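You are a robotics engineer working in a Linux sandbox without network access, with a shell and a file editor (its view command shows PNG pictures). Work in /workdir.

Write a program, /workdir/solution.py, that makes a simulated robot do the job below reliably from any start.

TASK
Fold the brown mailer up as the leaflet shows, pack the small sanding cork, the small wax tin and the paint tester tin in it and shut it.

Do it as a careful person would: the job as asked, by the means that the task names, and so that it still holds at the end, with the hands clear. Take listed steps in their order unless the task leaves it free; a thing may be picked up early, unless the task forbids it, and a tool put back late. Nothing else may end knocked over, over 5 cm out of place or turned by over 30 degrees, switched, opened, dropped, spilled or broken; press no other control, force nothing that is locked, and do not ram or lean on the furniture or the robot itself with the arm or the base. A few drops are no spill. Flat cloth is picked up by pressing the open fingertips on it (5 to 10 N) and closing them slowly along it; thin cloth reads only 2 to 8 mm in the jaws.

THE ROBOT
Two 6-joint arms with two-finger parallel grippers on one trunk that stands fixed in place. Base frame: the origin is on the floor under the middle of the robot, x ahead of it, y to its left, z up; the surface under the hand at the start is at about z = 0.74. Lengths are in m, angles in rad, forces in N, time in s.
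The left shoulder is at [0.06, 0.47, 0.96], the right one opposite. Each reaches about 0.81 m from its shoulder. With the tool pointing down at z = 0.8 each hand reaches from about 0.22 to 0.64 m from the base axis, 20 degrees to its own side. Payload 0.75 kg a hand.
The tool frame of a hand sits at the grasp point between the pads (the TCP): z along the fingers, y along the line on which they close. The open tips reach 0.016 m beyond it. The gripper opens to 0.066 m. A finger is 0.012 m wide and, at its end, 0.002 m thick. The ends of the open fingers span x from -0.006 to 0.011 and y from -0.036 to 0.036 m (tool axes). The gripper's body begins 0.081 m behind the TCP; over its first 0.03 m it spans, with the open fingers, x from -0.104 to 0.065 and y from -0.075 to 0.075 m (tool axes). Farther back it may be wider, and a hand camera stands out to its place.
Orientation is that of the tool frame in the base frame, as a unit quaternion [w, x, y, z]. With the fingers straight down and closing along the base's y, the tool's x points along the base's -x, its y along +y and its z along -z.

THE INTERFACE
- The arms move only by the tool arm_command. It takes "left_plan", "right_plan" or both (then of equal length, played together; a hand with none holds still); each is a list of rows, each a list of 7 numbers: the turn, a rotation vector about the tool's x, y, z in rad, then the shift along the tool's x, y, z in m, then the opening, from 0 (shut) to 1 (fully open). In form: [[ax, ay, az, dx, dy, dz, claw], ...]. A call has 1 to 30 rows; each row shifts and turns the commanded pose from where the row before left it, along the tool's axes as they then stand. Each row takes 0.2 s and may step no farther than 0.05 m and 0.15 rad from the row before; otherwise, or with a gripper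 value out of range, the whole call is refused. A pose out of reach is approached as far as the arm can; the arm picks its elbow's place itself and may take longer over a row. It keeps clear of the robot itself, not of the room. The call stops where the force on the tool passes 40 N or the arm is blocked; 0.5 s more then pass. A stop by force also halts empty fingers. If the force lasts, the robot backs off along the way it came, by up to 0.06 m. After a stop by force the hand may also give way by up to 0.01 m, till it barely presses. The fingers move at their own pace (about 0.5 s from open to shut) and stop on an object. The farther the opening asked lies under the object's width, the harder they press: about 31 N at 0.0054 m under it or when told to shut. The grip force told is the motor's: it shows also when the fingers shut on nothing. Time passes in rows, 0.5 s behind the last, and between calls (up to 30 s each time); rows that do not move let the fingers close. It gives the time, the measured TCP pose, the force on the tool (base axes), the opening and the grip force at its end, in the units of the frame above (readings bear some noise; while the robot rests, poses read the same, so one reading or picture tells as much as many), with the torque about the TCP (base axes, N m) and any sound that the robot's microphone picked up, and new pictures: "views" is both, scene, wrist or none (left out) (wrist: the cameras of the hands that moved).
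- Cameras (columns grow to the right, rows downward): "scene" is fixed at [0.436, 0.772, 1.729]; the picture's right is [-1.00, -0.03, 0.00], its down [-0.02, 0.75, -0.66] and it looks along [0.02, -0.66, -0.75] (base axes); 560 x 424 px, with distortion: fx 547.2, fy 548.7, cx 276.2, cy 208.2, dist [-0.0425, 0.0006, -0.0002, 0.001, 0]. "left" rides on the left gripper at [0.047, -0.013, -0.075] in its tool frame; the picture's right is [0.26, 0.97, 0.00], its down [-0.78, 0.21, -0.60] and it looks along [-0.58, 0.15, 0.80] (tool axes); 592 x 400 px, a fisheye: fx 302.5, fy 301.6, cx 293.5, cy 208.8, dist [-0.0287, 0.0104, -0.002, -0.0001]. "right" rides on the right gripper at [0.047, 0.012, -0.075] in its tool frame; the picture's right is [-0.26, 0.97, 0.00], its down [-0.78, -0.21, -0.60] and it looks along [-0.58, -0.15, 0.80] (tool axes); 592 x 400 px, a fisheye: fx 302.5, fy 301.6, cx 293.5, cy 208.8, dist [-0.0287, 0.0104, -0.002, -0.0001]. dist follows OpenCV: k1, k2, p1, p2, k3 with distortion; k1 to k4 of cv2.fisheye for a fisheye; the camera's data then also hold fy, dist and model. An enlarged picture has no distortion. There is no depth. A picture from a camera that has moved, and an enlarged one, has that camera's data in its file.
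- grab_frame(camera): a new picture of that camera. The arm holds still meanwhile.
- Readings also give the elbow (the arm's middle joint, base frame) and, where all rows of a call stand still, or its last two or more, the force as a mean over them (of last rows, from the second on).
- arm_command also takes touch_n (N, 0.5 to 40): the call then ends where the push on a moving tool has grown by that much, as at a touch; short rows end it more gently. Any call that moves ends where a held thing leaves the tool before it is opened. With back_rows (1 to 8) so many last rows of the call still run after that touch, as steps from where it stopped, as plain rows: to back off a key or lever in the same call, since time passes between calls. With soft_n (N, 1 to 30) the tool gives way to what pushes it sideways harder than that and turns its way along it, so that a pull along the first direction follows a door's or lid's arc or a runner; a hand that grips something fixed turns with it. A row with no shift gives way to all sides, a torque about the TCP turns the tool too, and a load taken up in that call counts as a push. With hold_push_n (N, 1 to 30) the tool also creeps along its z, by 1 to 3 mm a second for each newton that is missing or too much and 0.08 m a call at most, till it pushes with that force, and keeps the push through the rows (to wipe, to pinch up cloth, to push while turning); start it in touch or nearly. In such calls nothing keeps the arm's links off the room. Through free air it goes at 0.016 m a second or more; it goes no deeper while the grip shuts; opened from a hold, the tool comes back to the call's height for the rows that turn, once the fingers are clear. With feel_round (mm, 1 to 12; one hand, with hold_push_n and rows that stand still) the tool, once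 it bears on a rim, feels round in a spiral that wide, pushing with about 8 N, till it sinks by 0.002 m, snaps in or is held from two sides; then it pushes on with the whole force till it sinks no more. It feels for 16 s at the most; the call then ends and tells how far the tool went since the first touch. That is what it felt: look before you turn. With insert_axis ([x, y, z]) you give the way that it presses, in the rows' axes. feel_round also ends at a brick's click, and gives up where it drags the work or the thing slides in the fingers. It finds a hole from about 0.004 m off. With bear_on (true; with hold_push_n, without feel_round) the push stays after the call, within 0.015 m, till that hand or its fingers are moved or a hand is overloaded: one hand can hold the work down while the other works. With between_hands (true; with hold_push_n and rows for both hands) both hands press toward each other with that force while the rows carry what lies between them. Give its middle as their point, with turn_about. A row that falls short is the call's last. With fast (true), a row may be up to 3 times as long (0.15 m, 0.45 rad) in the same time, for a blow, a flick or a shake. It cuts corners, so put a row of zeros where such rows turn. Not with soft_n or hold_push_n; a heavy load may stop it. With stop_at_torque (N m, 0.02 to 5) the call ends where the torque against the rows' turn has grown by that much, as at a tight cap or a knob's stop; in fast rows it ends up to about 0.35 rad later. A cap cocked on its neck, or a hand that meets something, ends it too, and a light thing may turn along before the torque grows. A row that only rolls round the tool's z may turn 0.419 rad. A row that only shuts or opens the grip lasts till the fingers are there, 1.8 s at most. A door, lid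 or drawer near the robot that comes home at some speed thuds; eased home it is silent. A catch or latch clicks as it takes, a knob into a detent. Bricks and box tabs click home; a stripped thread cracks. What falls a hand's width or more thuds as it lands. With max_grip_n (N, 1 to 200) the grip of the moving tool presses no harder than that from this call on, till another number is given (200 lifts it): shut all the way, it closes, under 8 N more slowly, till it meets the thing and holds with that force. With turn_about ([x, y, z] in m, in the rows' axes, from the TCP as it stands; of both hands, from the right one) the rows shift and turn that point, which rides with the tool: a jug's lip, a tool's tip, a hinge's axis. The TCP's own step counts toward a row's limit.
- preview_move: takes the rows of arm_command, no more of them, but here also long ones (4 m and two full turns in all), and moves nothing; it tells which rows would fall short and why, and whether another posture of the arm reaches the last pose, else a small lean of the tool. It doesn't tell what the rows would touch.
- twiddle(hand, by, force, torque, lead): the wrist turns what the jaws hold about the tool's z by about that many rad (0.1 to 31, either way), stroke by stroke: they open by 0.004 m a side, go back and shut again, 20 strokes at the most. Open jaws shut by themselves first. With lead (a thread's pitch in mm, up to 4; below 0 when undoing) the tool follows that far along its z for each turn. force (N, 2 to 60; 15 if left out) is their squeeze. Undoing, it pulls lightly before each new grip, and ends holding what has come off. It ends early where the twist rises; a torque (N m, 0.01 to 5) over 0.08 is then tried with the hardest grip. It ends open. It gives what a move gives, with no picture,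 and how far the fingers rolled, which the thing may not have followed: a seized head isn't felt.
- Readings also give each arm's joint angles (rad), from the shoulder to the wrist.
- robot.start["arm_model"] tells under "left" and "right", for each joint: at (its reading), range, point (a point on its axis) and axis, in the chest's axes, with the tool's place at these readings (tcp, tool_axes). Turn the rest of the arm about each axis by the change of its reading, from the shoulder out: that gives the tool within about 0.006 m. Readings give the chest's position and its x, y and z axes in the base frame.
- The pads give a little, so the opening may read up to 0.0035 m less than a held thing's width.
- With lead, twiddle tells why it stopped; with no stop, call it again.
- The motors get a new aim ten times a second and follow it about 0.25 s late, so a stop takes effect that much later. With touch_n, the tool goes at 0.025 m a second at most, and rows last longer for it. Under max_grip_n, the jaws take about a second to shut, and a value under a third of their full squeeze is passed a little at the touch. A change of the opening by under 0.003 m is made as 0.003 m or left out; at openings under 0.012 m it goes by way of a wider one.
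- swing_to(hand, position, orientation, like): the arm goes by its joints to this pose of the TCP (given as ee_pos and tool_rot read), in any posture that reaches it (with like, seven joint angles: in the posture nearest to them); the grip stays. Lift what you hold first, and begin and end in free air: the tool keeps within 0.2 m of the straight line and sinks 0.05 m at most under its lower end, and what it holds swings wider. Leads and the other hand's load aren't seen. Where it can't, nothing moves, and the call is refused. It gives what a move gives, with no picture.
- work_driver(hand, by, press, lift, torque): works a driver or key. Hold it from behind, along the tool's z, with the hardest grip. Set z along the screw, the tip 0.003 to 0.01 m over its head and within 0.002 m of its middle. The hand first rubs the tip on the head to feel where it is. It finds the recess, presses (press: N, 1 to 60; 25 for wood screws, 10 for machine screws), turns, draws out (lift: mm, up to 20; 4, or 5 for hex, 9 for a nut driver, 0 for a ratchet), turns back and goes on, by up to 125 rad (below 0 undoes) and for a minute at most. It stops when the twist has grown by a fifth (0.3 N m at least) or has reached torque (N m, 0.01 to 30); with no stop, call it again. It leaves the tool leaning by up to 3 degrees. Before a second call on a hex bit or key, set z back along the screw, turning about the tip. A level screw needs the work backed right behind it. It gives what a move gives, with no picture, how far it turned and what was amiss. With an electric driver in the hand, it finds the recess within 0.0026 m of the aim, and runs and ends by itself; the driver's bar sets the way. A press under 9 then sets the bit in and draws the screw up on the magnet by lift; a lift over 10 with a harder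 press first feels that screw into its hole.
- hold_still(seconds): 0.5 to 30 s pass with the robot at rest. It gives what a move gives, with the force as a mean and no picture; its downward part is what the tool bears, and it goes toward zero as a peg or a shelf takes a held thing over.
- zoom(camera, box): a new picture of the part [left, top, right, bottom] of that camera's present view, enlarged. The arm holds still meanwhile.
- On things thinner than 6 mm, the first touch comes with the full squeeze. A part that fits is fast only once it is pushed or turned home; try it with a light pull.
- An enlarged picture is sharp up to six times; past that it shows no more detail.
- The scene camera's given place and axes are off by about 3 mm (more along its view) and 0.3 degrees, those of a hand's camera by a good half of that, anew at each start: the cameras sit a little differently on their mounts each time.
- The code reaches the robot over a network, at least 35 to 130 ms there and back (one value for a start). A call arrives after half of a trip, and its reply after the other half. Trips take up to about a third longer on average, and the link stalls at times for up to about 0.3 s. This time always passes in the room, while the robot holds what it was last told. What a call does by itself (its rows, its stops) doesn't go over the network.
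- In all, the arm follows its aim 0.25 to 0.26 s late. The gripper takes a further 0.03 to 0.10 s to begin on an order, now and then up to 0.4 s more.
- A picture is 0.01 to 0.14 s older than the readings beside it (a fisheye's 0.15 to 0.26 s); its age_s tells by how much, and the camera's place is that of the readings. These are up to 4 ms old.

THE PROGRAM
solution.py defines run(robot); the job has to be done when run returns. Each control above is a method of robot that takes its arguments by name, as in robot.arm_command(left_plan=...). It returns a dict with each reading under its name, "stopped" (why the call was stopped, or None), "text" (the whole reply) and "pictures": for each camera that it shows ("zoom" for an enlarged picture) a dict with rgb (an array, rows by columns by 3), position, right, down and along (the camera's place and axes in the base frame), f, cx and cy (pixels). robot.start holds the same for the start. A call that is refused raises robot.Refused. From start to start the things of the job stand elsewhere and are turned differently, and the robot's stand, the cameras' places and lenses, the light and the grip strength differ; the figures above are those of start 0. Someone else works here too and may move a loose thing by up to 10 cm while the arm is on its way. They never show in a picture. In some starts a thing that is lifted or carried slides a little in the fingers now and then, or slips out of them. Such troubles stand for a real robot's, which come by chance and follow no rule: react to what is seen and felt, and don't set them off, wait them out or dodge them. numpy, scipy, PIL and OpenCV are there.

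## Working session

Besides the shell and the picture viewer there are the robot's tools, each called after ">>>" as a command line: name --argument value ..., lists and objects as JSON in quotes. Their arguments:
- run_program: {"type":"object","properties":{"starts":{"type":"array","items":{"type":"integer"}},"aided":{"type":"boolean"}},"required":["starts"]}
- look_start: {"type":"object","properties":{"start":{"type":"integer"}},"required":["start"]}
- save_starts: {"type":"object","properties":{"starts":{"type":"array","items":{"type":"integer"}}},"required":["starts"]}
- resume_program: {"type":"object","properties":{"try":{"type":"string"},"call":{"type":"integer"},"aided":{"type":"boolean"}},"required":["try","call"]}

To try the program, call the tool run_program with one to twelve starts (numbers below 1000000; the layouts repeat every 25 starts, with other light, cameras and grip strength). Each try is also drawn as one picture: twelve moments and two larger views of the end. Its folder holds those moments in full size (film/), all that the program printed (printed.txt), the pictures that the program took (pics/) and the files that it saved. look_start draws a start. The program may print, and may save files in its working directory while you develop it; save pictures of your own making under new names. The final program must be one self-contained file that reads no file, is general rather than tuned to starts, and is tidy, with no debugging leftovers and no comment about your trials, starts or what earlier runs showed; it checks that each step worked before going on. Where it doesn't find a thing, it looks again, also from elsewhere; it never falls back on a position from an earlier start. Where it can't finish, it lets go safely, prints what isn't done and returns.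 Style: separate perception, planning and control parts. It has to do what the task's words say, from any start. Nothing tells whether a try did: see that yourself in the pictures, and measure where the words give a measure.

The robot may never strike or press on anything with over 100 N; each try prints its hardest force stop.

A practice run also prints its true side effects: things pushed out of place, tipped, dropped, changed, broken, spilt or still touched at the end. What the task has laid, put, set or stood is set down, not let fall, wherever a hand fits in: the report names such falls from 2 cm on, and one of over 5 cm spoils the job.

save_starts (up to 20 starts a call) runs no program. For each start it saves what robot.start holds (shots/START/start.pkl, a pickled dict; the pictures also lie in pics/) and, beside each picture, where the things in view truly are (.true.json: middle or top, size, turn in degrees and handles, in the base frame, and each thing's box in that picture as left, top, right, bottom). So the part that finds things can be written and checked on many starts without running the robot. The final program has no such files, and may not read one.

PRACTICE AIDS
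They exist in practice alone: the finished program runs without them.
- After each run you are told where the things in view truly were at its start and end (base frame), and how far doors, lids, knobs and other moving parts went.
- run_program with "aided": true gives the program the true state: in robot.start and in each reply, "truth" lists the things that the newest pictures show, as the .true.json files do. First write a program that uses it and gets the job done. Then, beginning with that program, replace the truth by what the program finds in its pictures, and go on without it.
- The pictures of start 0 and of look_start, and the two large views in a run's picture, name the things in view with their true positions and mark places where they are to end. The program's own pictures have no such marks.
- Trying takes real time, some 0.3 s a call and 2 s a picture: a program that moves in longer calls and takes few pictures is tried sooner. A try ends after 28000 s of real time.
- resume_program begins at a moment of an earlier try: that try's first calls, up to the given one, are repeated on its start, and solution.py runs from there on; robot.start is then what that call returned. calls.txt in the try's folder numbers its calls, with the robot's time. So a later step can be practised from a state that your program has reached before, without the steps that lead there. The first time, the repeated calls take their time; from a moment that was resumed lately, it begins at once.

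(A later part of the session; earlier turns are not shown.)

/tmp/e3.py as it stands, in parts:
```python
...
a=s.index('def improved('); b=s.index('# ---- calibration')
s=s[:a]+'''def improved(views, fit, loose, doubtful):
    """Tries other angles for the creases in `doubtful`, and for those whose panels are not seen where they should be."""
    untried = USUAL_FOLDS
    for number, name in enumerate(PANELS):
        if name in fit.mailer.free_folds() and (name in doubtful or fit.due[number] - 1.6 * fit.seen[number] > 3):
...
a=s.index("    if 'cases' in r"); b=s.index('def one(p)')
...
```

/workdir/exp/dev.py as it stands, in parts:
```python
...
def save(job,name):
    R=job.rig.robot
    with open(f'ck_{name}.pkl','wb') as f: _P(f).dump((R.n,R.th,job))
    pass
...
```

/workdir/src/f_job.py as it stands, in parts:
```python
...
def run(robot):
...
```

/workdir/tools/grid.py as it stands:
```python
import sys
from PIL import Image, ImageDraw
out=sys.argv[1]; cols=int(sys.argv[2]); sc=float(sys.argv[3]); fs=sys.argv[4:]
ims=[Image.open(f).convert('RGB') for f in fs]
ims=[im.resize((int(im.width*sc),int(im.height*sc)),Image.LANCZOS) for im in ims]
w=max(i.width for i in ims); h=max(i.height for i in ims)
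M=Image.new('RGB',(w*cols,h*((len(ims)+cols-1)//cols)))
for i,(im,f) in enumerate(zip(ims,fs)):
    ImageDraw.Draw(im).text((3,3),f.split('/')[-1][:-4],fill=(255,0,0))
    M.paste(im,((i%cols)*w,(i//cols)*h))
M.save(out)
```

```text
truly, parts that move: brown mailer left inner wall turns from 90 (shut) to 0 (open) degrees: 0 at the start, -0.1 to 102.3 on the way, 97.3 at the end; brown mailer front wall turns from 90 (shut) to 0 (open) degrees: 0 at the start, 0 to 140.6 on the way, 89.2 at the end; brown mailer left wall top turns from 90 (shut) to 0 (open) degrees: 0 at the start, -0.1 to 96.4 on the way, 81.9 at the end; brown mailer left front ear turns from 90 (shut) to 0 (open) degrees: -0 at the start, -9.5 to 170.3 on the way, 89.5 at the end; brown mailer right front ear turns from 90 (shut) to 0 (open) degrees: -0 at the start, -18.4 to 172 on the way, 89.5 at the end; brown mailer right outer wall turns from 90 (shut) to 0 (open) degrees: -0 at the start, -1 to 90.5 on the way, 89.6 at the end; brown mailer left outer wall turns from 90 (shut) to 0 (open) degrees: -0 at the start, -0.8 to 90.6 on the way, 89.6 at the end; brown mailer back wall turns from 90 (shut) to 0 (open) degrees: -0 at the start, -0 to 141.6 on the way, 89.2 at the end
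While trying to pack the sanding cork: the jaws missed the sanding cork.
Giving up: could not find the sanding cork. Still to do: pack the things; shut the lid.

start 215: the program ran to its end; ended at 1470 s after 809 calls; force stops 0; side effects: none; picture: runs/074_start215/film.png
truly, at the start (base frame, m): brown mailer middle [0.259, -0.007, 0.741], turned -102.0 degrees; small sanding cork middle [0.466, 0.323, 0.749], turned 36.0 degrees; brown mailer inside top [0.263, -0.008, 0.743], turned -102.0 degrees; small wax tin middle [0.436, 0.17, 0.75], turned -92.0 degrees; paint tester tin middle [0.314, 0.268, 0.753], turned -6.0 degrees; gilt ornament middle [0.505, 0.505, 0.746], turned 0.0 degrees; brown mailer back wall middle [0.34, -0.024, 0.741], turned to -0.0 degrees (shut 90.0, open 0.0); white china knob middle [0.472, 0.589, 0.752], turned -90.0 degrees; brown mailer right back ear middle [0.317, -0.13, 0.741], turned to 0.0 degrees (shut 90.0, open 0.0); brown mailer right outer wall middle [0.235, -0.122, 0.741], turned to -0.0 degrees (shut 90.0, open 0.0); brown mailer left inner wall middle [0.296, 0.17, 0.741], turned to 0.0 degrees (shut 90.0, open 0.0); white china knob middle [0.53, 0.589, 0.752], turned -90.0 degrees; brown mailer front wall middle [0.178, 0.01, 0.741], turned to -0.0 degrees (shut 90.0, open 0.0); brown mailer right wall top middle [0.228, -0.154, 0.741], turned to 0.0 degrees (shut 90.0, open 0.0); brown mailer lid middle [0.42, -0.041, 0.741], turned to -0.0 degrees (shut 90.0, open 0.0); brown mailer right front ear middle [0.157, -0.097, 0.741], turned to -0.0 degrees (shut 90.0, open 0.0)
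truly, at the end (base frame, m): brown mailer middle [0.424, 0.033, 0.741], turned -98.0 degrees; small sanding cork middle [0.422, -0.013, 0.752], turned -93.0 degrees; brown mailer inside top [0.428, 0.032, 0.743], turned -98.0 degrees; small wax tin middle [0.409, 0.08, 0.753], turned -142.0 degrees; paint tester tin middle [0.447, 0.037, 0.756], turned -77.0 degrees; brown mailer tuck flap middle [0.367, 0.041, 0.855], turned to 46.2 degrees (shut 90.0, open 0.0); brown mailer left lid wing middle [0.433, 0.108, 0.813], turned to 93.2 degrees (shut 90.0, open 0.0); brown mailer right lid wing middle [0.411, -0.042, 0.813], turned to 92.0 degrees (shut 90.0, open 0.0); brown mailer left wall top middle [0.436, 0.117, 0.8], turned to 87.7 degrees (shut 90.0, open 0.0); brown mailer lid middle [0.434, 0.031, 0.83], turned to 53.9 degrees (shut 90.0, open 0.0); brown mailer right wall top middle [0.412, -0.052, 0.8], turned to 87.7 degrees (shut 90.0, open 0.0); brown mailer left front ear middle [0.407, 0.121, 0.769], turned to 89.5 degrees (shut 90.0, open 0.0); brown mailer front wall middle [0.371, 0.04, 0.77], turned to 90.8 degrees (shut 90.0, open 0.0); brown mailer left outer wall middle [0.437, 0.12, 0.771], turned to 89.5 degrees (shut 90.0, open 0.0); brown mailer right outer wall middle [0.412, -0.055, 0.771], turned to 89.5 degrees (shut 90.0, open 0.0); brown mailer right inner wall middle [0.413, -0.048, 0.771], turned to 91.6 degrees (shut 90.0, open 0.0)
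truly, parts that move: brown mailer back wall turns from 90 (shut) to 0 (open) degrees: -0 at the start, -0 to 140.9 on the way, 90.9 at the end; brown mailer right back ear turns from 90 (shut) to 0 (open) degrees: 0 at the start, -15.9 to 168.1 on the way, 89.8 at the end; brown mailer right outer wall turns from 90 (shut) to 0 (open) degrees: -0 at the start, -0.3 to 90.5 on the way, 89.5 at the end; brown mailer left inner wall turns from 90 (shut) to 0 (open) degrees: 0 at the start, -0.1 to 102.5 on the way, 91.6 at the end; brown mailer front wall turns from 90 (shut) to 0 (open) degrees: -0 at the start, -0 to 140.3 on the way, 90.8 at the end; brown mailer right wall top turns from 90 (shut) to 0 (open) degrees: 0 at the start, 0 to 99.1 on the way, 87.7 at the end; brown mailer lid turns from 90 (shut) to 0 (open) degrees: -0 at the start, -2.5 to 87.4 on the way, 53.9 at the end; brown mailer right front ear turns from 90 (shut) to 0 (open) degrees: -0 at the start, -17 to 168.4 on the way, 89.9 at the end
Giving up: could not fold the lid. Still to do: shut the lid.

start 216: the program ran to its end; ended at 1208 s after 705 calls; force stops 0; side effects: none; picture: runs/074_start216/film.png
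truly, at the start (base frame, m): brown mailer middle [0.372, 0.006, 0.742], turned -123.0 degrees; small sanding cork middle [0.471, 0.314, 0.749], turned -48.0 degrees; brown mailer inside top [0.375, 0.004, 0.743], turned -123.0 degrees; small wax tin middle [0.53, 0.134, 0.752], turned -47.0 degrees; paint tester tin middle [0.323, 0.217, 0.753], turned 171.0 degrees; brown mailer right outer wall middle [0.309, -0.093, 0.741], turned to -0.0 degrees (shut 90.0, open 0.0); brown mailer right back ear middle [0.382, -0.129, 0.741], turned to 0.0 degrees (shut 90.0, open 0.0); brown mailer right wall top middle [0.291, -0.12, 0.741], turned to 0.0 degrees (shut 90.0, open 0.0); brown mailer right inner wall middle [0.274, -0.147, 0.741], turned to 0.0 degrees (shut 90.0, open 0.0); brown mailer right front ear middle [0.245, -0.041, 0.742], turned to -0.0 degrees (shut 90.0, open 0.0); brown mailer back wall middle [0.442, -0.039, 0.741], turned to 0.0 degrees (shut 90.0, open 0.0); brown mailer front wall middle [0.302, 0.051, 0.742], turned to -0.0 degrees (shut 90.0, open 0.0); brown mailer right lid wing middle [0.458, -0.166, 0.741], turned to 0.0 degrees (shut 90.0, open 0.0); brown mailer lid middle [0.51, -0.083, 0.741], turned to -0.0 degrees (shut 90.0, open 0.0); brown mailer left back ear middle [0.499, 0.054, 0.741], turned to 0.0 degrees (shut 90.0, open 0.0); brown mailer left outer wall middle [0.435, 0.105, 0.741], turned to -0.0 degrees (shut 90.0, open 0.0)
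truly, at the end (base frame, m): brown mailer middle [0.425, 0.03, 0.741], turned -94.0 degrees; brown mailer left wall top middle [0.431, 0.115, 0.799], turned to 92.3 degrees (shut 90.0, open 0.0); brown mailer right wall top middle [0.419, -0.055, 0.8], turned to 85.7 degrees (shut 90.0, open 0.0); brown mailer left lid wing middle [0.431, 0.106, 0.776], turned to 92.2 degrees (shut 90.0, open 0.0); brown mailer front wall middle [0.371, 0.034, 0.77], turned to 89.4 degrees (shut 90.0, open 0.0); brown mailer left outer wall middle [0.431, 0.118, 0.771], turned to 89.5 degrees (shut 90.0, open 0.0); brown mailer left inner wall middle [0.431, 0.111, 0.771], turned to 87.0 degrees (shut 90.0, open 0.0); brown mailer tuck flap middle [0.374, 0.033, 0.769], turned to 88.1 degrees (shut 90.0, open 0.0); brown mailer lid middle [0.426, 0.03, 0.797], turned to 91.5 degrees (shut 90.0, open 0.0); brown mailer right outer wall middle [0.419, -0.058, 0.771], turned to 89.5 degrees (shut 90.0, open 0.0); brown mailer right lid wing middle [0.421, -0.045, 0.776], turned to 94.3 degrees (shut 90.0, open 0.0); brown mailer right inner wall middle [0.42, -0.051, 0.772], turned to 93.6 degrees (shut 90.0, open 0.0); brown mailer back wall middle [0.479, 0.026, 0.771], turned to 91.0 degrees (shut 90.0, open 0.0)
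truly, parts that move: brown mailer right outer wall turns from 90 (shut) to 0 (open) degrees: -0 at the start, -0.1 to 90.5 on the way, 89.5 at the end; brown mailer right back ear turns from 90 (shut) to 0 (open) degrees: 0 at the start, -15.5 to 169.7 on the way, 89.5 at the end; brown mailer right wall top turns from 90 (shut) to 0 (open) degrees: 0 at the start, -0.1 to 99 on the way, 85.7 at the end; brown mailer right inner wall turns from 90 (shut) to 0 (open) degrees: 0 at the start, 0 to 101.4 on the way, 93.6 at the end; brown mailer right front ear turns from 90 (shut) to 0 (open) degrees: -0 at the start, -17.1 to 170.4 on the way, 89.6 at the end; brown mailer back wall turns from 90 (shut) to 0 (open) degrees: 0 at the start, 0 to 141 on the way, 91 at the end; brown mailer front wall turns from 90 (shut) to 0 (open) degrees: -0 at the start, -0 to 140.3 on the way, 89.4 at the end; brown mailer right lid wing turns from 90 (shut) to 0 (open) degrees: 0 at the start, -0.2 to 170.6 on the way, 94.3 at the end
The mailer is folded, packed and shut.

start 217: the program ran to its end; ended at 1273 s after 720 calls; force stops 0; side effects: none; picture: runs/074_start217/film.png
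truly, at the start (base frame, m): brown mailer middle [0.343, -0.159, 0.741], turned -60.0 degrees; small sanding cork middle [0.371, 0.151, 0.749], turned -135.0 degrees; brown mailer inside top [0.346, -0.157, 0.743], turned -60.0 degrees; small wax tin middle [0.503, 0.277, 0.75], turned -179.0 degrees; paint tester tin middle [0.322, 0.234, 0.753], turned 2.0 degrees; brown mailer left outer wall middle [0.284, -0.057, 0.741], turned to -0.0 degrees (shut 90.0, open 0.0); brown mailer left wall top middle [0.267, -0.029, 0.741], turned to 0.0 degrees (shut 90.0, open 0.0); brown mailer left front ear middle [0.218, -0.106, 0.741], turned to -0.0 degrees (shut 90.0, open 0.0); brown mailer left inner wall middle [0.251, -0.002, 0.741], turned to 0.0 degrees (shut 90.0, open 0.0); brown mailer left back ear middle [0.359, -0.024, 0.741], turned to 0.0 degrees (shut 90.0, open 0.0); brown mailer front wall middle [0.272, -0.2, 0.741], turned to 0.0 degrees (shut 90.0, open 0.0); brown mailer back wall middle [0.415, -0.117, 0.741], turned to -0.0 degrees (shut 90.0, open 0.0); brown mailer left lid wing middle [0.436, 0.009, 0.741], turned to 0.0 degrees (shut 90.0, open 0.0); brown mailer lid middle [0.485, -0.076, 0.741], turned to -0.0 degrees (shut 90.0, open 0.0); brown mailer right front ear middle [0.327, -0.294, 0.741], turned to -0.0 degrees (shut 90.0, open 0.0); brown mailer right outer wall middle [0.402, -0.26, 0.741], turned to -0.0 degrees (shut 90.0, open 0.0)
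truly, at the end (base frame, m): brown mailer left wall top middle [0.426, 0.118, 0.8], turned to 88.8 degrees (shut 90.0, open 0.0); brown mailer left front ear middle [0.396, 0.119, 0.769], turned to 89.5 degrees (shut 90.0, open 0.0); brown mailer right wall top middle [0.421, -0.052, 0.8], turned to 86.6 degrees (shut 90.0, open 0.0); brown mailer left lid wing middle [0.427, 0.108, 0.776], turned to 94.8 degrees (shut 90.0, open 0.0); brown mailer left outer wall middle [0.426, 0.121, 0.771], turned to 89.5 degrees (shut 90.0, open 0.0); brown mailer left inner wall middle [0.426, 0.114, 0.771], turned to 90.5 degrees (shut 90.0, open 0.0); brown mailer front wall middle [0.369, 0.034, 0.77], turned to 89.4 degrees (shut 90.0, open 0.0); brown mailer lid middle [0.424, 0.033, 0.797], turned to 91.5 degrees (shut 90.0, open 0.0); brown mailer tuck flap middle [0.372, 0.034, 0.769], turned to 88.0 degrees (shut 90.0, open 0.0); brown mailer right outer wall middle [0.421, -0.056, 0.771], turned to 89.5 degrees (shut 90.0, open 0.0); brown mailer right lid wing middle [0.422, -0.043, 0.776], turned to 92.6 degrees (shut 90.0, open 0.0); brown mailer right inner wall middle [0.421, -0.048, 0.771], turned to 92.6 degrees (shut 90.0, open 0.0); brown mailer back wall middle [0.477, 0.031, 0.771], turned to 91.0 degrees (shut 90.0, open 0.0); gilt ornament middle [0.555, 0.455, 0.746], turned 0.0 degrees
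truly, parts that move: brown mailer left outer wall turns from 90 (shut) to 0 (open) degrees: -0 at the start, -0.5 to 90.5 on the way, 89.5 at the end; brown mailer left wall top turns from 90 (shut) to 0 (open) degrees: 0 at the start, 0 to 91.8 on the way, 88.8 at the end; brown mailer left front ear turns from 90 (shut) to 0 (open) degrees: -0 at the start, -8.5 to 168.7 on the way, 89.5 at the end; brown mailer left inner wall turns from 90 (shut) to 0 (open) degrees: 0 at the start, -0.1 to 109.2 on the way, 90.5 at the end; brown mailer left back ear turns from 90 (shut) to 0 (open) degrees: 0 at the start, -0.9 to 167.8 on the way, 89.5 at the end; brown mailer front wall turns from 90 (shut) to 0 (open) degrees: 0 at the start, 0 to 139.9 on the way, 89.4 at the end; brown mailer back wall turns from 90 (shut) to 0 (open) degrees: -0 at the start, -0 to 139.9 on the way, 91 at the end; brown mailer left lid wing turns from 90 (shut) to 0 (open) degrees: 0 at the start, -2.7 to 172 on the way, 94.8 at the end
The mailer is folded, packed and shut.

start 218: the program ran to its end; ended at 1230 s after 708 calls; force stops 0; side effects: none; picture: runs/074_start218/film.png
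truly, at the start (base frame, m): brown mailer middle [0.391, -0.201, 0.741], turned -114.0 degrees; small sanding cork middle [0.383, 0.15, 0.749], turned 175.0 degrees; brown mailer inside top [0.394, -0.203, 0.743], turned -114.0 degrees; small wax tin middle [0.42, 0.07, 0.75], turned -179.0 degrees; paint tester tin middle [0.531, 0.098, 0.753], turned -56.0 degrees; brown mailer front wall middle [0.315, -0.167, 0.741], turned to 0.0 degrees (shut 90.0, open 0.0); brown mailer right outer wall middle [0.342, -0.308, 0.741], turned to -0.0 degrees (shut 90.0, open 0.0); brown mailer right front ear middle [0.272, -0.267, 0.741], turned to -0.0 degrees (shut 90.0, open 0.0); brown mailer back wall middle [0.466, -0.235, 0.741], turned to -0.0 degrees (shut 90.0, open 0.0); brown mailer right wall top middle [0.329, -0.338, 0.741], turned to 0.0 degrees (shut 90.0, open 0.0); brown mailer right back ear middle [0.421, -0.334, 0.741], turned to 0.0 degrees (shut 90.0, open 0.0); brown mailer left outer wall middle [0.439, -0.094, 0.741], turned to -0.0 degrees (shut 90.0, open 0.0); brown mailer left front ear middle [0.36, -0.069, 0.741], turned to -0.0 degrees (shut 90.0, open 0.0); brown mailer right inner wall middle [0.316, -0.367, 0.741], turned to 0.0 degrees (shut 90.0, open 0.0); brown mailer left back ear middle [0.509, -0.135, 0.741], turned to 0.0 degrees (shut 90.0, open 0.0); brown mailer left wall top middle [0.452, -0.064, 0.741], turned to 0.0 degrees (shut 90.0, open 0.0)
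truly, at the end (base frame, m): brown mailer middle [0.423, 0.032, 0.741], turned -92.0 degrees; brown mailer left wall top middle [0.427, 0.118, 0.8], turned to 83.1 degrees (shut 90.0, open 0.0); brown mailer left outer wall middle [0.427, 0.121, 0.771], turned to 89.6 degrees (shut 90.0, open 0.0); brown mailer left lid wing middle [0.427, 0.108, 0.776], turned to 93.2 degrees (shut 90.0, open 0.0); brown mailer left inner wall middle [0.427, 0.114, 0.772], turned to 96.1 degrees (shut 90.0, open 0.0); brown mailer right wall top middle [0.42, -0.053, 0.799], turned to 91.5 degrees (shut 90.0, open 0.0); brown mailer right outer wall middle [0.42, -0.056, 0.771], turned to 89.6 degrees (shut 90.0, open 0.0); brown mailer lid middle [0.424, 0.032, 0.797], turned to 91.5 degrees (shut 90.0, open 0.0); brown mailer right inner wall middle [0.42, -0.049, 0.771], turned to 87.8 degrees (shut 90.0, open 0.0); brown mailer right lid wing middle [0.421, -0.043, 0.776], turned to 92.9 degrees (shut 90.0, open 0.0); brown mailer front wall middle [0.369, 0.034, 0.77], turned to 89.4 degrees (shut 90.0, open 0.0); brown mailer tuck flap middle [0.372, 0.034, 0.769], turned to 88.1 degrees (shut 90.0, open 0.0); brown mailer back wall middle [0.477, 0.03, 0.771], turned to 91.0 degrees (shut 90.0, open 0.0); gilt ornament middle [0.51, 0.404, 0.746], turned -1.0 degrees; white china knob middle [0.472, 0.489, 0.752], turned -90.0 degrees; white china knob middle [0.53, 0.489, 0.752], turned -90.0 degrees
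truly, parts that move: brown mailer front wall turns from 90 (shut) to 0 (open) degrees: 0 at the start, 0 to 140.2 on the way, 89.4 at the end; brown mailer right outer wall turns from 90 (shut) to 0 (open) degrees: -0 at the start, -1.3 to 90.5 on the way, 89.6 at the end; brown mailer right front ear turns from 90 (shut) to 0 (open) degrees: -0 at the start, -17.4 to 172 on the way, 90 at the end; brown mailer back wall turns from 90 (shut) to 0 (open) degrees: -0 at the start, -0 to 140.4 on the way, 91 at the end; brown mailer right wall top turns from 90 (shut) to 0 (open) degrees: 0 at the start, -0.2 to 99 on the way, 91.5 at the end; brown mailer right back ear turns from 90 (shut) to 0 (open) degrees: 0 at the start, -16.7 to 172 on the way, 90 at the end; brown mailer left outer wall turns from 90 (shut) to 0 (open) degrees: -0 at the start, -0.1 to 90.6 on the way, 89.6 at the end; brown mailer left front ear turns from 90 (shut) to 0 (open) degrees: -0 at the start, -12.1 to 168.6 on the way, 89.5 at the end
The mailer is folded, packed and shut.

start 219: the program ran to its end; ended at 1218 s after 697 calls; force stops 0; side effects: none; picture: runs/074_start219/film.png
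truly, at the start (base frame, m): brown mailer middle [0.297, -0.059, 0.741], turned -90.0 degrees; small sanding cork middle [0.324, 0.331, 0.749], turned 111.0 degrees; brown mailer inside top [0.301, -0.059, 0.743], turned -90.0 degrees; small wax tin middle [0.4, 0.208, 0.75], turned 74.0 degrees; paint tester tin middle [0.493, 0.274, 0.753], turned -133.0 degrees; brown mailer back wall middle [0.38, -0.059, 0.741], turned to -0.0 degrees (shut 90.0, open 0.0); brown mailer left back ear middle [0.378, 0.05, 0.741], turned to 0.0 degrees (shut 90.0, open 0.0); brown mailer left outer wall middle [0.296, 0.059, 0.741], turned to -0.0 degrees (shut 90.0, open 0.0); brown mailer lid middle [0.461, -0.058, 0.741], turned to -0.0 degrees (shut 90.0, open 0.0); brown mailer left wall top middle [0.296, 0.091, 0.741], turned to 0.0 degrees (shut 90.0, open 0.0); brown mailer left lid wing middle [0.461, 0.04, 0.741], turned to 0.0 degrees (shut 90.0, open 0.0); brown mailer front wall middle [0.214, -0.059, 0.741], turned to -0.0 degrees (shut 90.0, open 0.0); brown mailer right back ear middle [0.379, -0.167, 0.741], turned to 0.0 degrees (shut 90.0, open 0.0); brown mailer right outer wall middle [0.297, -0.176, 0.741], turned to -0.0 degrees (shut 90.0, open 0.0); brown mailer left front ear middle [0.215, 0.049, 0.741], turned to -0.0 degrees (shut 90.0, open 0.0); brown mailer left inner wall middle [0.296, 0.123, 0.741], turned to 0.0 degrees (shut 90.0, open 0.0)
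truly, at the end (base frame, m): brown mailer left wall top middle [0.426, 0.115, 0.8], turned to 90.3 degrees (shut 90.0, open 0.0); brown mailer left outer wall middle [0.426, 0.118, 0.771], turned to 89.5 degrees (shut 90.0, open 0.0); brown mailer left lid wing middle [0.426, 0.106, 0.776], turned to 93.3 degrees (shut 90.0, open 0.0); brown mailer left inner wall middle [0.426, 0.111, 0.771], turned to 89.0 degrees (shut 90.0, open 0.0); brown mailer right wall top middle [0.418, -0.055, 0.8], turned to 85.1 degrees (shut 90.0, open 0.0); brown mailer right outer wall middle [0.417, -0.058, 0.771], turned to 89.6 degrees (shut 90.0, open 0.0); brown mailer lid middle [0.422, 0.03, 0.797], turned to 91.5 degrees (shut 90.0, open 0.0); brown mailer right inner wall middle [0.418, -0.051, 0.772], turned to 94.2 degrees (shut 90.0, open 0.0); brown mailer front wall middle [0.368, 0.033, 0.77], turned to 89.4 degrees (shut 90.0, open 0.0); brown mailer tuck flap middle [0.371, 0.032, 0.769], turned to 88.0 degrees (shut 90.0, open 0.0); brown mailer back wall middle [0.475, 0.027, 0.771], turned to 91.0 degrees (shut 90.0, open 0.0); gilt ornament middle [0.555, 0.555, 0.746], turned 0.0 degrees; leaflet middle [0.772, -0.022, 0.873], turned -70.0 degrees
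truly, parts that move: brown mailer back wall turns from 90 (shut) to 0 (open) degrees: -0 at the start, -0 to 140 on the way, 91 at the end; brown mailer left back ear turns from 90 (shut) to 0 (open) degrees: 0 at the start, -1 to 168.9 on the way, 89.5 at the end; brown mailer left outer wall turns from 90 (shut) to 0 (open) degrees: -0 at the start, -0.2 to 90.6 on the way, 89.5 at the end; brown mailer lid turns from 90 (shut) to 0 (open) degrees: -0 at the start, -2.8 to 91.5 on the way, 91.5 at the end; brown mailer left wall top turns from 90 (shut) to 0 (open) degrees: 0 at the start, 0 to 94.3 on the way, 90.3 at the end; brown mailer left lid wing turns from 90 (shut) to 0 (open) degrees: 0 at the start, -0.4 to 171.8 on the way, 93.3 at the end; brown mailer front wall turns from 90 (shut) to 0 (open) degrees: -0 at the start, -0 to 140.1 on the way, 89.4 at the end; brown mailer right back ear turns from 90 (shut) to 0 (open) degrees: 0 at the start, -14.4 to 169.2 on the way, 89.7 at the end
The mailer is folded, packed and shut.

start 220: the program ran to its end; ended at 1335 s after 739 calls; force stops 0; side effects: none; picture: runs/074_start220/film.png
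truly, at the start (base frame, m): brown mailer middle [0.399, -0.178, 0.741], turned -128.0 degrees; small sanding cork middle [0.375, 0.121, 0.749], turned -2.0 degrees; brown mailer inside top [0.402, -0.18, 0.743], turned -128.0 degrees; small wax tin middle [0.506, 0.077, 0.75], turned -153.0 degrees; paint tester tin middle [0.277, 0.132, 0.753], turned -132.0 degrees; brown mailer front wall middle [0.334, -0.126, 0.741], turned to 0.0 degrees (shut 90.0, open 0.0); brown mailer right outer wall middle [0.326, -0.27, 0.741], turned to -0.0 degrees (shut 90.0, open 0.0); brown mailer back wall middle [0.464, -0.229, 0.741], turned to -0.0 degrees (shut 90.0, open 0.0); brown mailer right front ear middle [0.267, -0.212, 0.741], turned to -0.0 degrees (shut 90.0, open 0.0); brown mailer right wall top middle [0.306, -0.295, 0.741], turned to 0.0 degrees (shut 90.0, open 0.0); brown mailer right back ear middle [0.395, -0.313, 0.741], turned to 0.0 degrees (shut 90.0, open 0.0); brown mailer left outer wall middle [0.472, -0.085, 0.741], turned to -0.0 degrees (shut 90.0, open 0.0); brown mailer left front ear middle [0.402, -0.042, 0.741], turned to -0.0 degrees (shut 90.0, open 0.0); brown mailer right inner wall middle [0.286, -0.32, 0.741], turned to 0.0 degrees (shut 90.0, open 0.0); brown mailer left back ear middle [0.53, -0.143, 0.741], turned to 0.0 degrees (shut 90.0, open 0.0); brown mailer left wall top middle [0.492, -0.06, 0.741], turned to 0.0 degrees (shut 90.0, open 0.0)
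truly, at the end (base frame, m): brown mailer left wall top middle [0.429, 0.12, 0.8], turned to 87.1 degrees (shut 90.0, open 0.0); brown mailer left outer wall middle [0.429, 0.123, 0.771], turned to 89.5 degrees (shut 90.0, open 0.0); brown mailer left lid wing middle [0.429, 0.11, 0.776], turned to 94.7 degrees (shut 90.0, open 0.0); brown mailer left inner wall middle [0.429, 0.116, 0.771], turned to 92.2 degrees (shut 90.0, open 0.0); brown mailer right wall top middle [0.419, -0.05, 0.8], turned to 89.9 degrees (shut 90.0, open 0.0); brown mailer right outer wall middle [0.418, -0.053, 0.771], turned to 89.5 degrees (shut 90.0, open 0.0); brown mailer lid middle [0.424, 0.035, 0.797], turned to 91.4 degrees (shut 90.0, open 0.0); brown mailer right inner wall middle [0.419, -0.046, 0.771], turned to 89.3 degrees (shut 90.0, open 0.0); brown mailer right lid wing middle [0.42, -0.041, 0.776], turned to 93.4 degrees (shut 90.0, open 0.0); brown mailer front wall middle [0.369, 0.038, 0.77], turned to 89.3 degrees (shut 90.0, open 0.0); brown mailer tuck flap middle [0.373, 0.038, 0.769], turned to 88.1 degrees (shut 90.0, open 0.0); brown mailer back wall middle [0.477, 0.032, 0.771], turned to 91.1 degrees (shut 90.0, open 0.0); gilt ornament middle [0.507, 0.405, 0.746], turned -2.0 degrees; white china knob middle [0.472, 0.489, 0.752], turned -90.0 degrees; white china knob middle [0.53, 0.489, 0.752], turned -90.0 degrees; leaflet middle [0.768, -0.174, 0.873], turned -94.0 degrees
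truly, parts that move: brown mailer front wall turns from 90 (shut) to 0 (open) degrees: 0 at the start, 0 to 140.9 on the way, 89.3 at the end; brown mailer right outer wall turns from 90 (shut) to 0 (open) degrees: -0 at the start, -0.9 to 90.5 on the way, 89.5 at the end; brown mailer back wall turns from 90 (shut) to 0 (open) degrees: -0 at the start, -0 to 141 on the way, 91.1 at the end; brown mailer right front ear turns from 90 (shut) to 0 (open) degrees: -0 at the start, -17.9 to 169.6 on the way, 90 at the end; brown mailer right wall top turns from 90 (shut) to 0 (open) degrees: 0 at the start, 0 to 99.2 on the way, 89.9 at the end; brown mailer right back ear turns from 90 (shut) to 0 (open) degrees: 0 at the start, -15.3 to 170 on the way, 90 at the end; brown mailer left outer wall turns from 90 (shut) to 0 (open) degrees: -0 at the start, -0.3 to 90.6 on the way, 89.5 at the end; brown mailer left front ear turns from 90 (shut) to 0 (open) degrees: -0 at the start, -13.7 to 168.3 on the way, 89.5 at the end
The mailer is folded, packed and shut.

start 221: the program ran to its end; ended at 1249 s after 739 calls; force stops 0; side effects: none; picture: runs/074_start221/film.png
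truly, at the start (base frame, m): brown mailer middle [0.416, -0.153, 0.742], turned -175.0 degrees; small sanding cork middle [0.412, 0.107, 0.749], turned 56.0 degrees; brown mailer inside top [0.416, -0.157, 0.743], turned -175.0 degrees; small wax tin middle [0.311, 0.18, 0.75], turned 62.0 degrees; paint tester tin middle [0.422, 0.195, 0.753], turned 126.0 degrees; brown mailer back wall middle [0.422, -0.236, 0.742], turned to -0.0 degrees (shut 90.0, open 0.0); brown mailer right back ear middle [0.314, -0.244, 0.742], turned to -0.0 degrees (shut 90.0, open 0.0); brown mailer right outer wall middle [0.298, -0.163, 0.742], turned to -0.0 degrees (shut 90.0, open 0.0); brown mailer right wall top middle [0.266, -0.166, 0.742], turned to -0.0 degrees (shut 90.0, open 0.0); brown mailer front wall middle [0.409, -0.071, 0.742], turned to -0.0 degrees (shut 90.0, open 0.0); brown mailer right front ear middle [0.301, -0.081, 0.742], turned to 0.0 degrees (shut 90.0, open 0.0); brown mailer lid middle [0.429, -0.317, 0.742], turned to 0.0 degrees (shut 90.0, open 0.0); brown mailer right lid wing middle [0.331, -0.326, 0.742], turned to -0.0 degrees (shut 90.0, open 0.0); brown mailer right inner wall middle [0.235, -0.168, 0.742], turned to -0.0 degrees (shut 90.0, open 0.0); brown mailer left back ear middle [0.53, -0.226, 0.742], turned to -0.0 degrees (shut 90.0, open 0.0); brown mailer left outer wall middle [0.533, -0.144, 0.742], turned to -0.0 degrees (shut 90.0, open 0.0)
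truly, at the end (base frame, m): brown mailer left wall top middle [0.428, 0.12, 0.8], turned to 89.9 degrees (shut 90.0, open 0.0); brown mailer left outer wall middle [0.428, 0.123, 0.771], turned to 89.5 degrees (shut 90.0, open 0.0); brown mailer left lid wing middle [0.429, 0.111, 0.776], turned to 92.5 degrees (shut 90.0, open 0.0); brown mailer left inner wall middle [0.428, 0.116, 0.771], turned to 89.4 degrees (shut 90.0, open 0.0); brown mailer right wall top middle [0.42, -0.05, 0.8], turned to 83.5 degrees (shut 90.0, open 0.0); brown mailer right outer wall middle [0.42, -0.054, 0.771], turned to 89.6 degrees (shut 90.0, open 0.0); brown mailer lid middle [0.425, 0.035, 0.797], turned to 91.5 degrees (shut 90.0, open 0.0); brown mailer right inner wall middle [0.42, -0.047, 0.772], turned to 95.7 degrees (shut 90.0, open 0.0); brown mailer right lid wing middle [0.421, -0.041, 0.776], turned to 92.5 degrees (shut 90.0, open 0.0); brown mailer front wall middle [0.37, 0.037, 0.77], turned to 89.4 degrees (shut 90.0, open 0.0); brown mailer tuck flap middle [0.373, 0.037, 0.769], turned to 88.1 degrees (shut 90.0, open 0.0); brown mailer back wall middle [0.477, 0.032, 0.771], turned to 91.0 degrees (shut 90.0, open 0.0); gilt ornament middle [0.555, 0.455, 0.746], turned 0.0 degrees; white china knob middle [0.522, 0.539, 0.752], turned -90.0 degrees; leaflet middle [0.783, -0.145, 0.873], turned -89.0 degrees; white china knob middle [0.58, 0.539, 0.752], turned -90.0 degrees
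truly, parts that move: brown mailer back wall turns from 90 (shut) to 0 (open) degrees: -0 at the start, -0.1 to 141.3 on the way, 91 at the end; brown mailer right back ear turns from 90 (shut) to 0 (open) degrees: -0 at the start, -16.6 to 170.8 on the way, 89.5 at the end; brown mailer right outer wall turns from 90 (shut) to 0 (open) degrees: -0 at the start, -0.1 to 90.5 on the way, 89.6 at the end; brown mailer right wall top turns from 90 (shut) to 0 (open) degrees: -0 at the start, -0 to 98.8 on the way, 83.5 at the end; brown mailer front wall turns from 90 (shut) to 0 (open) degrees: -0 at the start, -0 to 140.5 on the way, 89.4 at the end; brown mailer right front ear turns from 90 (shut) to 0 (open) degrees: 0 at the start, -17.9 to 168 on the way, 89.5 at the end; brown mailer lid turns from 90 (shut) to 0 (open) degrees: 0 at the start, -3.1 to 91.5 on the way, 91.5 at the end; brown mailer right lid wing turns from 90 (shut) to 0 (open) degrees: -0 at the start, -0.5 to 171 on the way, 92.5 at the end
The mailer is folded, packed and shut.

start 222: the program ran to its end; ended at 1259 s after 708 calls; force stops 0; side effects: none; picture: runs/074_start222/film.png
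truly, at the start (base frame, m): brown mailer middle [0.339, -0.079, 0.742], turned -51.0 degrees; small sanding cork middle [0.352, 0.291, 0.749], turned -104.0 degrees; brown mailer inside top [0.342, -0.077, 0.743], turned -51.0 degrees; small wax tin middle [0.464, 0.268, 0.75], turned -168.0 degrees; paint tester tin middle [0.629, 0.188, 0.753], turned 5.0 degrees; brown mailer left lid wing middle [0.405, 0.101, 0.742], turned to -0.0 degrees (shut 90.0, open 0.0); brown mailer front wall middle [0.275, -0.131, 0.742], turned to -0.0 degrees (shut 90.0, open 0.0); brown mailer left back ear middle [0.334, 0.057, 0.742], turned to -0.0 degrees (shut 90.0, open 0.0); brown mailer tuck flap middle [0.527, 0.073, 0.742], turned to 0.0 degrees (shut 90.0, open 0.0); brown mailer left front ear middle [0.207, -0.046, 0.742], turned to -0.0 degrees (shut 90.0, open 0.0); brown mailer left outer wall middle [0.265, 0.012, 0.742], turned to -0.0 degrees (shut 90.0, open 0.0); brown mailer lid middle [0.466, 0.025, 0.742], turned to -0.0 degrees (shut 90.0, open 0.0); brown mailer left wall top middle [0.244, 0.037, 0.742], turned to -0.0 degrees (shut 90.0, open 0.0); brown mailer back wall middle [0.403, -0.027, 0.742], turned to -0.1 degrees (shut 90.0, open 0.0); brown mailer right front ear middle [0.344, -0.215, 0.742], turned to -0.0 degrees (shut 90.0, open 0.0); brown mailer left inner wall middle [0.224, 0.062, 0.742], turned to -0.0 degrees (shut 90.0, open 0.0)
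truly, at the end (base frame, m): brown mailer middle [0.422, 0.031, 0.741], turned -94.0 degrees; brown mailer left wall top middle [0.427, 0.116, 0.799], turned to 92.4 degrees (shut 90.0, open 0.0); brown mailer left outer wall middle [0.427, 0.119, 0.771], turned to 89.5 degrees (shut 90.0, open 0.0); brown mailer left lid wing middle [0.427, 0.106, 0.776], turned to 94.7 degrees (shut 90.0, open 0.0); brown mailer left inner wall middle [0.427, 0.112, 0.771], turned to 86.8 degrees (shut 90.0, open 0.0); brown mailer right wall top middle [0.416, -0.055, 0.799], turned to 93.8 degrees (shut 90.0, open 0.0); brown mailer lid middle [0.422, 0.03, 0.797], turned to 91.5 degrees (shut 90.0, open 0.0); brown mailer right outer wall middle [0.416, -0.058, 0.771], turned to 89.5 degrees (shut 90.0, open 0.0); brown mailer right front ear middle [0.386, -0.053, 0.769], turned to 89.5 degrees (shut 90.0, open 0.0); brown mailer right inner wall middle [0.417, -0.051, 0.771], turned to 85.5 degrees (shut 90.0, open 0.0); brown mailer right lid wing middle [0.418, -0.045, 0.776], turned to 94.8 degrees (shut 90.0, open 0.0); brown mailer front wall middle [0.367, 0.034, 0.77], turned to 89.4 degrees (shut 90.0, open 0.0); brown mailer tuck flap middle [0.37, 0.034, 0.769], turned to 88.1 degrees (shut 90.0, open 0.0); brown mailer back wall middle [0.475, 0.027, 0.771], turned to 91.0 degrees (shut 90.0, open 0.0); gilt ornament middle [0.555, 0.555, 0.746], turned 0.0 degrees
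truly, parts that move: brown mailer left lid wing turns from 90 (shut) to 0 (open) degrees: -0 at the start, -0.3 to 171.1 on the way, 94.7 at the end; brown mailer front wall turns from 90 (shut) to 0 (open) degrees: -0 at the start, -0 to 140.2 on the way, 89.4 at the end; brown mailer left back ear turns from 90 (shut) to 0 (open) degrees: -0 at the start, -1 to 168.2 on the way, 89.5 at the end; brown mailer tuck flap turns from 90 (shut) to 0 (open) degrees: 0 at the start, -0.2 to 112.5 on the way, 88.1 at the end; brown mailer left front ear turns from 90 (shut) to 0 (open) degrees: -0 at the start, -11.9 to 172 on the way, 89.5 at the end; brown mailer left outer wall turns from 90 (shut) to 0 (open) degrees: -0 at the start, -0.4 to 90.6 on the way, 89.5 at the end; brown mailer lid turns from 90 (shut) to 0 (open) degrees: -0 at the start, -1.8 to 91.5 on the way, 91.5 at the end; brown mailer left wall top turns from 90 (shut) to 0 (open) degrees: -0 at the start, -0.2 to 94.2 on the way, 92.4 at the end
The mailer is folded, packed and shut.

start 223: the program ran to its end; ended at 1364 s after 781 calls; force stops 0; side effects: none; picture: runs/074_start223/film.png
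truly, at the start (base frame, m): brown mailer middle [0.448, -0.099, 0.742], turned 132.0 degrees; small sanding cork middle [0.575, 0.098, 0.749], turned -85.0 degrees; brown mailer inside top [0.445, -0.102, 0.743], turned 132.0 degrees; small wax tin middle [0.301, 0.217, 0.75], turned -56.0 degrees; paint tester tin middle [0.389, 0.148, 0.753], turned 45.0 degrees; brown mailer right inner wall middle [0.328, 0.036, 0.742], turned to -0.0 degrees (shut 90.0, open 0.0); brown mailer right front ear middle [0.437, 0.036, 0.742], turned to -0.0 degrees (shut 90.0, open 0.0); brown mailer right wall top middle [0.349, 0.012, 0.742], turned to -0.0 degrees (shut 90.0, open 0.0); brown mailer right outer wall middle [0.37, -0.012, 0.742], turned to -0.0 degrees (shut 90.0, open 0.0); brown mailer right back ear middle [0.315, -0.073, 0.742], turned to -0.0 degrees (shut 90.0, open 0.0); brown mailer right lid wing middle [0.26, -0.136, 0.742], turned to -0.0 degrees (shut 90.0, open 0.0); brown mailer back wall middle [0.386, -0.155, 0.742], turned to -0.0 degrees (shut 90.0, open 0.0); brown mailer front wall middle [0.51, -0.044, 0.742], turned to -0.0 degrees (shut 90.0, open 0.0); brown mailer lid middle [0.326, -0.209, 0.742], turned to 0.0 degrees (shut 90.0, open 0.0); brown mailer tuck flap middle [0.268, -0.26, 0.741], turned to 0.0 degrees (shut 90.0, open 0.0); brown mailer left lid wing middle [0.39, -0.283, 0.742], turned to -0.0 degrees (shut 90.0, open 0.0)
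truly, at the end (base frame, m): brown mailer left wall top middle [0.429, 0.116, 0.8], turned to 87.7 degrees (shut 90.0, open 0.0); brown mailer left outer wall middle [0.429, 0.119, 0.771], turned to 89.5 degrees (shut 90.0, open 0.0); brown mailer left lid wing middle [0.429, 0.106, 0.776], turned to 94.8 degrees (shut 90.0, open 0.0); brown mailer left inner wall middle [0.429, 0.112, 0.771], turned to 91.5 degrees (shut 90.0, open 0.0); brown mailer right wall top middle [0.421, -0.054, 0.799], turned to 90.9 degrees (shut 90.0, open 0.0); brown mailer right outer wall middle [0.421, -0.057, 0.771], turned to 89.5 degrees (shut 90.0, open 0.0); brown mailer lid middle [0.426, 0.031, 0.797], turned to 91.5 degrees (shut 90.0, open 0.0); brown mailer right inner wall middle [0.421, -0.05, 0.771], turned to 88.4 degrees (shut 90.0, open 0.0); brown mailer right lid wing middle [0.422, -0.045, 0.776], turned to 92.1 degrees (shut 90.0, open 0.0); brown mailer front wall middle [0.371, 0.034, 0.77], turned to 89.4 degrees (shut 90.0, open 0.0); brown mailer tuck flap middle [0.374, 0.033, 0.769], turned to 88.1 degrees (shut 90.0, open 0.0); brown mailer back wall middle [0.478, 0.028, 0.771], turned to 91.0 degrees (shut 90.0, open 0.0); gilt ornament middle [0.555, 0.455, 0.746], turned 0.0 degrees; white china knob middle [0.522, 0.539, 0.752], turned -90.0 degrees; white china knob middle [0.58, 0.539, 0.752], turned -90.0 degrees
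truly, parts that move: brown mailer right inner wall turns from 90 (shut) to 0 (open) degrees: -0 at the start, -0 to 102.1 on the way, 88.4 at the end; brown mailer right front ear turns from 90 (shut) to 0 (open) degrees: -0 at the start, -17.4 to 169.6 on the way, 89.9 at the end; brown mailer right wall top turns from 90 (shut) to 0 (open) degrees: -0 at the start, -0 to 98.8 on the way, 90.9 at the end; brown mailer right outer wall turns from 90 (shut) to 0 (open) degrees: -0 at the start, -0.1 to 90.5 on the way, 89.5 at the end; brown mailer right back ear turns from 90 (shut) to 0 (open) degrees: -0 at the start, -16.3 to 169.7 on the way, 89.9 at the end; brown mailer right lid wing turns from 90 (shut) to 0 (open) degrees: -0 at the start, -0 to 170.2 on the way, 92.1 at the end; brown mailer back wall turns from 90 (shut) to 0 (open) degrees: -0 at the start, -0.1 to 141.1 on the way, 91 at the end; brown mailer front wall turns from 90 (shut) to 0 (open) degrees: -0 at the start, -0 to 140.5 on the way, 89.4 at the end
While trying to set the paint tester tin aside: the jaws missed the paint tester tin.
The mailer is folded, packed and shut.
```

```bash
cd /workdir; ls runs/074_start214/pics | grep png | tail -32 | tr '\n' ' '; python3 - <<'EOF'
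import glob,subprocess
n=lambda f:int(f.split('/')[-1].split('_')[0])
L=sorted(glob.glob('runs/074_start214/pics/*_left.png'),key=n)
Z=sorted(glob.glob('runs/074_start214/pics/*_zoom.png'),key=n)
z=n(Z[-1]); fs=[f for f in L if z-32<n(f)<z+22]
subprocess.run(['python3','tools/grid.py','view/a.png','3','0.7']+fs[:9])
EOF
```

```text
602_zoom.png 620_left.png 621_right.png 622_zoom.png 626_left.png 627_right.png 628_zoom.png 632_left.png 643_left.png 644_right.png 645_zoom.png 649_left.png 652_left.png 656_left.png 659_left.png 662_left.png 665_left.png 668_left.png 671_left.png 674_left.png 677_left.png 680_left.png 683_left.png 686_left.png 689_left.png 692_left.png 695_left.png 699_right.png 703_right.png 706_right.png 710_left.png 714_right.png 
```

View /workdir/view/a.png

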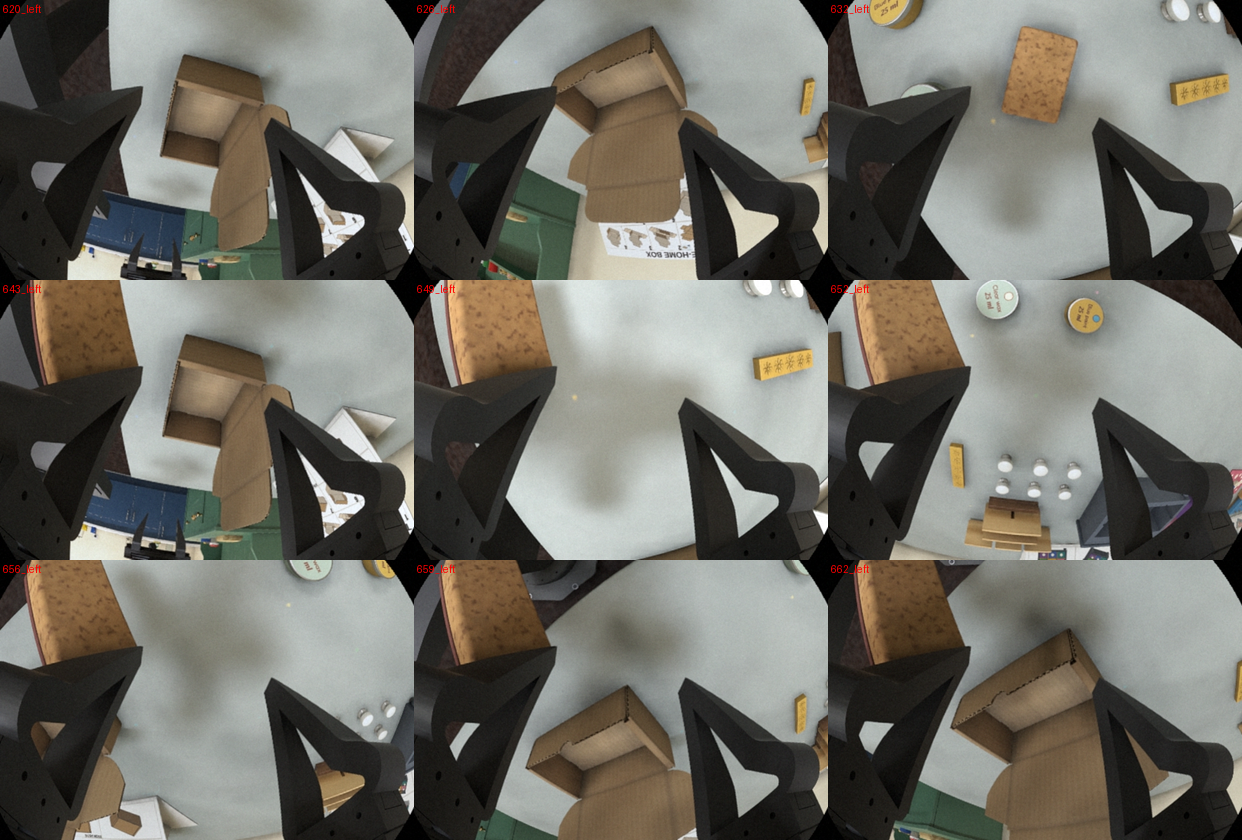

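```bash
cd /workdir; python3 - <<'EOF'
from PIL import Image
f=Image.open('runs/074_start214/film.png').convert('RGB').crop((0,600,1280,1000))
a=Image.open('runs/074_start214/pics/644_right.png').convert('RGB').crop((260,280,440,400)).resize((600,400),Image.LANCZOS)
b=Image.open('runs/074_start214/pics/645_zoom.png').convert('RGB')
M=Image.new('RGB',(1280,820)); M.paste(f,(0,0)); M.paste(a,(0,400)); M.paste(b,(620,400)); M.save('view/a.png')
EOF
sed -n 578,604p runs/074_start214/calls.txt | tr '\n' ';'
```

```text
578 988.4 s grab_frame;579 989.7 s arm_command;580 990.9 s arm_command;581 992.4 s arm_command;582 993.2 s arm_command;583 994.6 s arm_command;584 995.8 s arm_command;585 997.2 s arm_command;586 999.0 s arm_command;587 1000.7 s arm_command;588 1001.8 s hold_still;589 1001.8 s grab_frame;590 1001.9 s grab_frame;591 1001.9 s zoom;592 1006.1 s arm_command;593 1008.1 s arm_command;594 1009.1 s hold_still;595 1009.2 s grab_frame;596 1014.4 s arm_command;597 1015.4 s hold_still;598 1015.5 s grab_frame;599 1018.4 s arm_command;600 1019.4 s hold_still;601 1019.5 s grab_frame;602 1022.0 s arm_command;603 1023.0 s hold_still;604 1023.1 s grab_frame;
```

View /workdir/view/a.png

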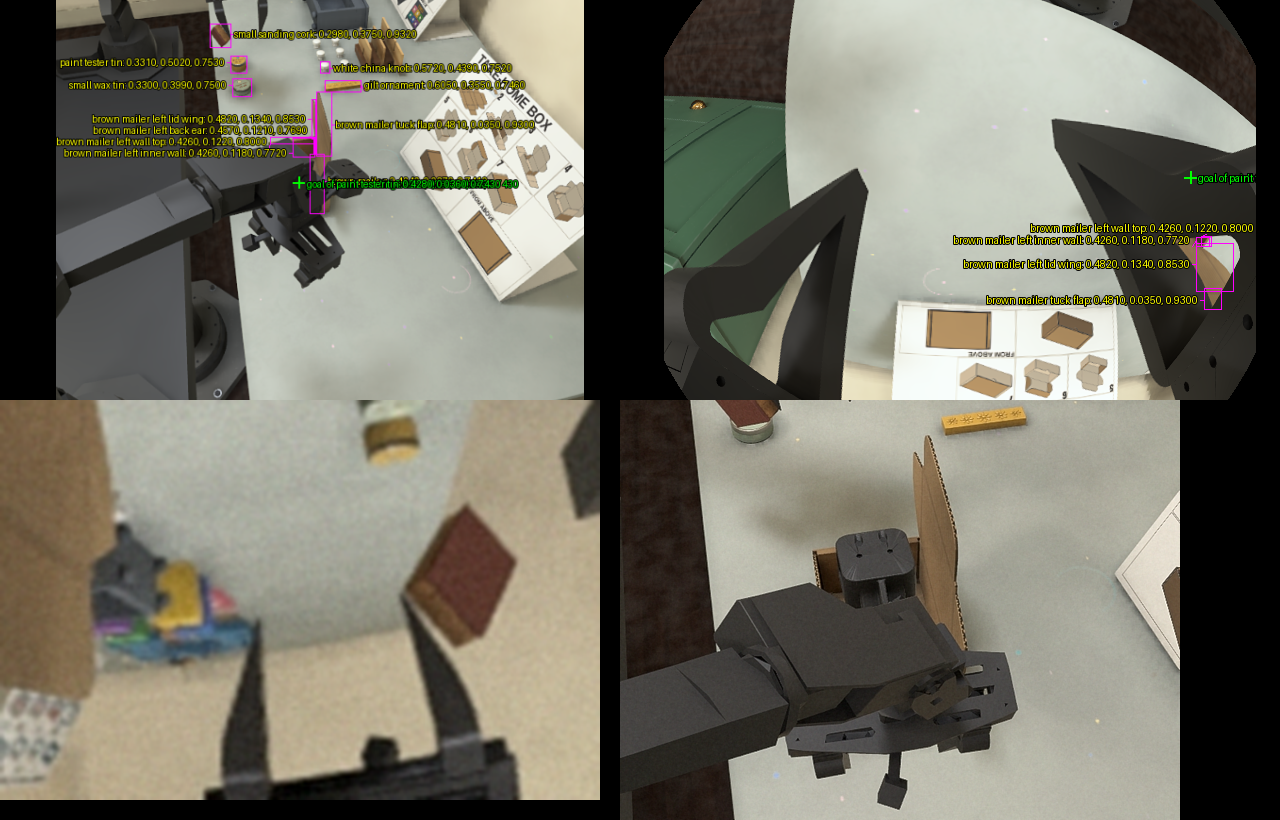

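```bash
cd /workdir; cat > tools/tailpics.py <<'EOF'
# tailpics.py RUN_start nleft nright nzoom
import glob,sys
from PIL import Image,ImageDraw
n=lambda f:int(f.split('/')[-1].split('_')[0])
S=lambda k,c:sorted(glob.glob(f'/workdir/runs/{sys.argv[1]}/pics/*_{k}.png'),key=n)[-c:] if c else []
fs=sum((S(k,int(c)) for k,c in zip(('left','right','zoom'),sys.argv[2:])),[])
W=300;M=Image.new('RGB',(W*6,W*((len(fs)+5)//6)))
for i,f in enumerate(fs):
    im=Image.open(f).convert('RGB'); x=im.width//2-150+20*('left' in f); y=10 if 'zoom' in f else 50; im=im.crop((x,y,x+W,y+W)); ImageDraw.Draw(im).text((3,3),f.split('/')[-1],fill=(255,0,0)); M.paste(im,(i%6*W,i//6*W))
M.save('/workdir/view/a.png')
EOF
python3 tools/tailpics.py 074_start215 12 0 12
```

```text
(no output)
```

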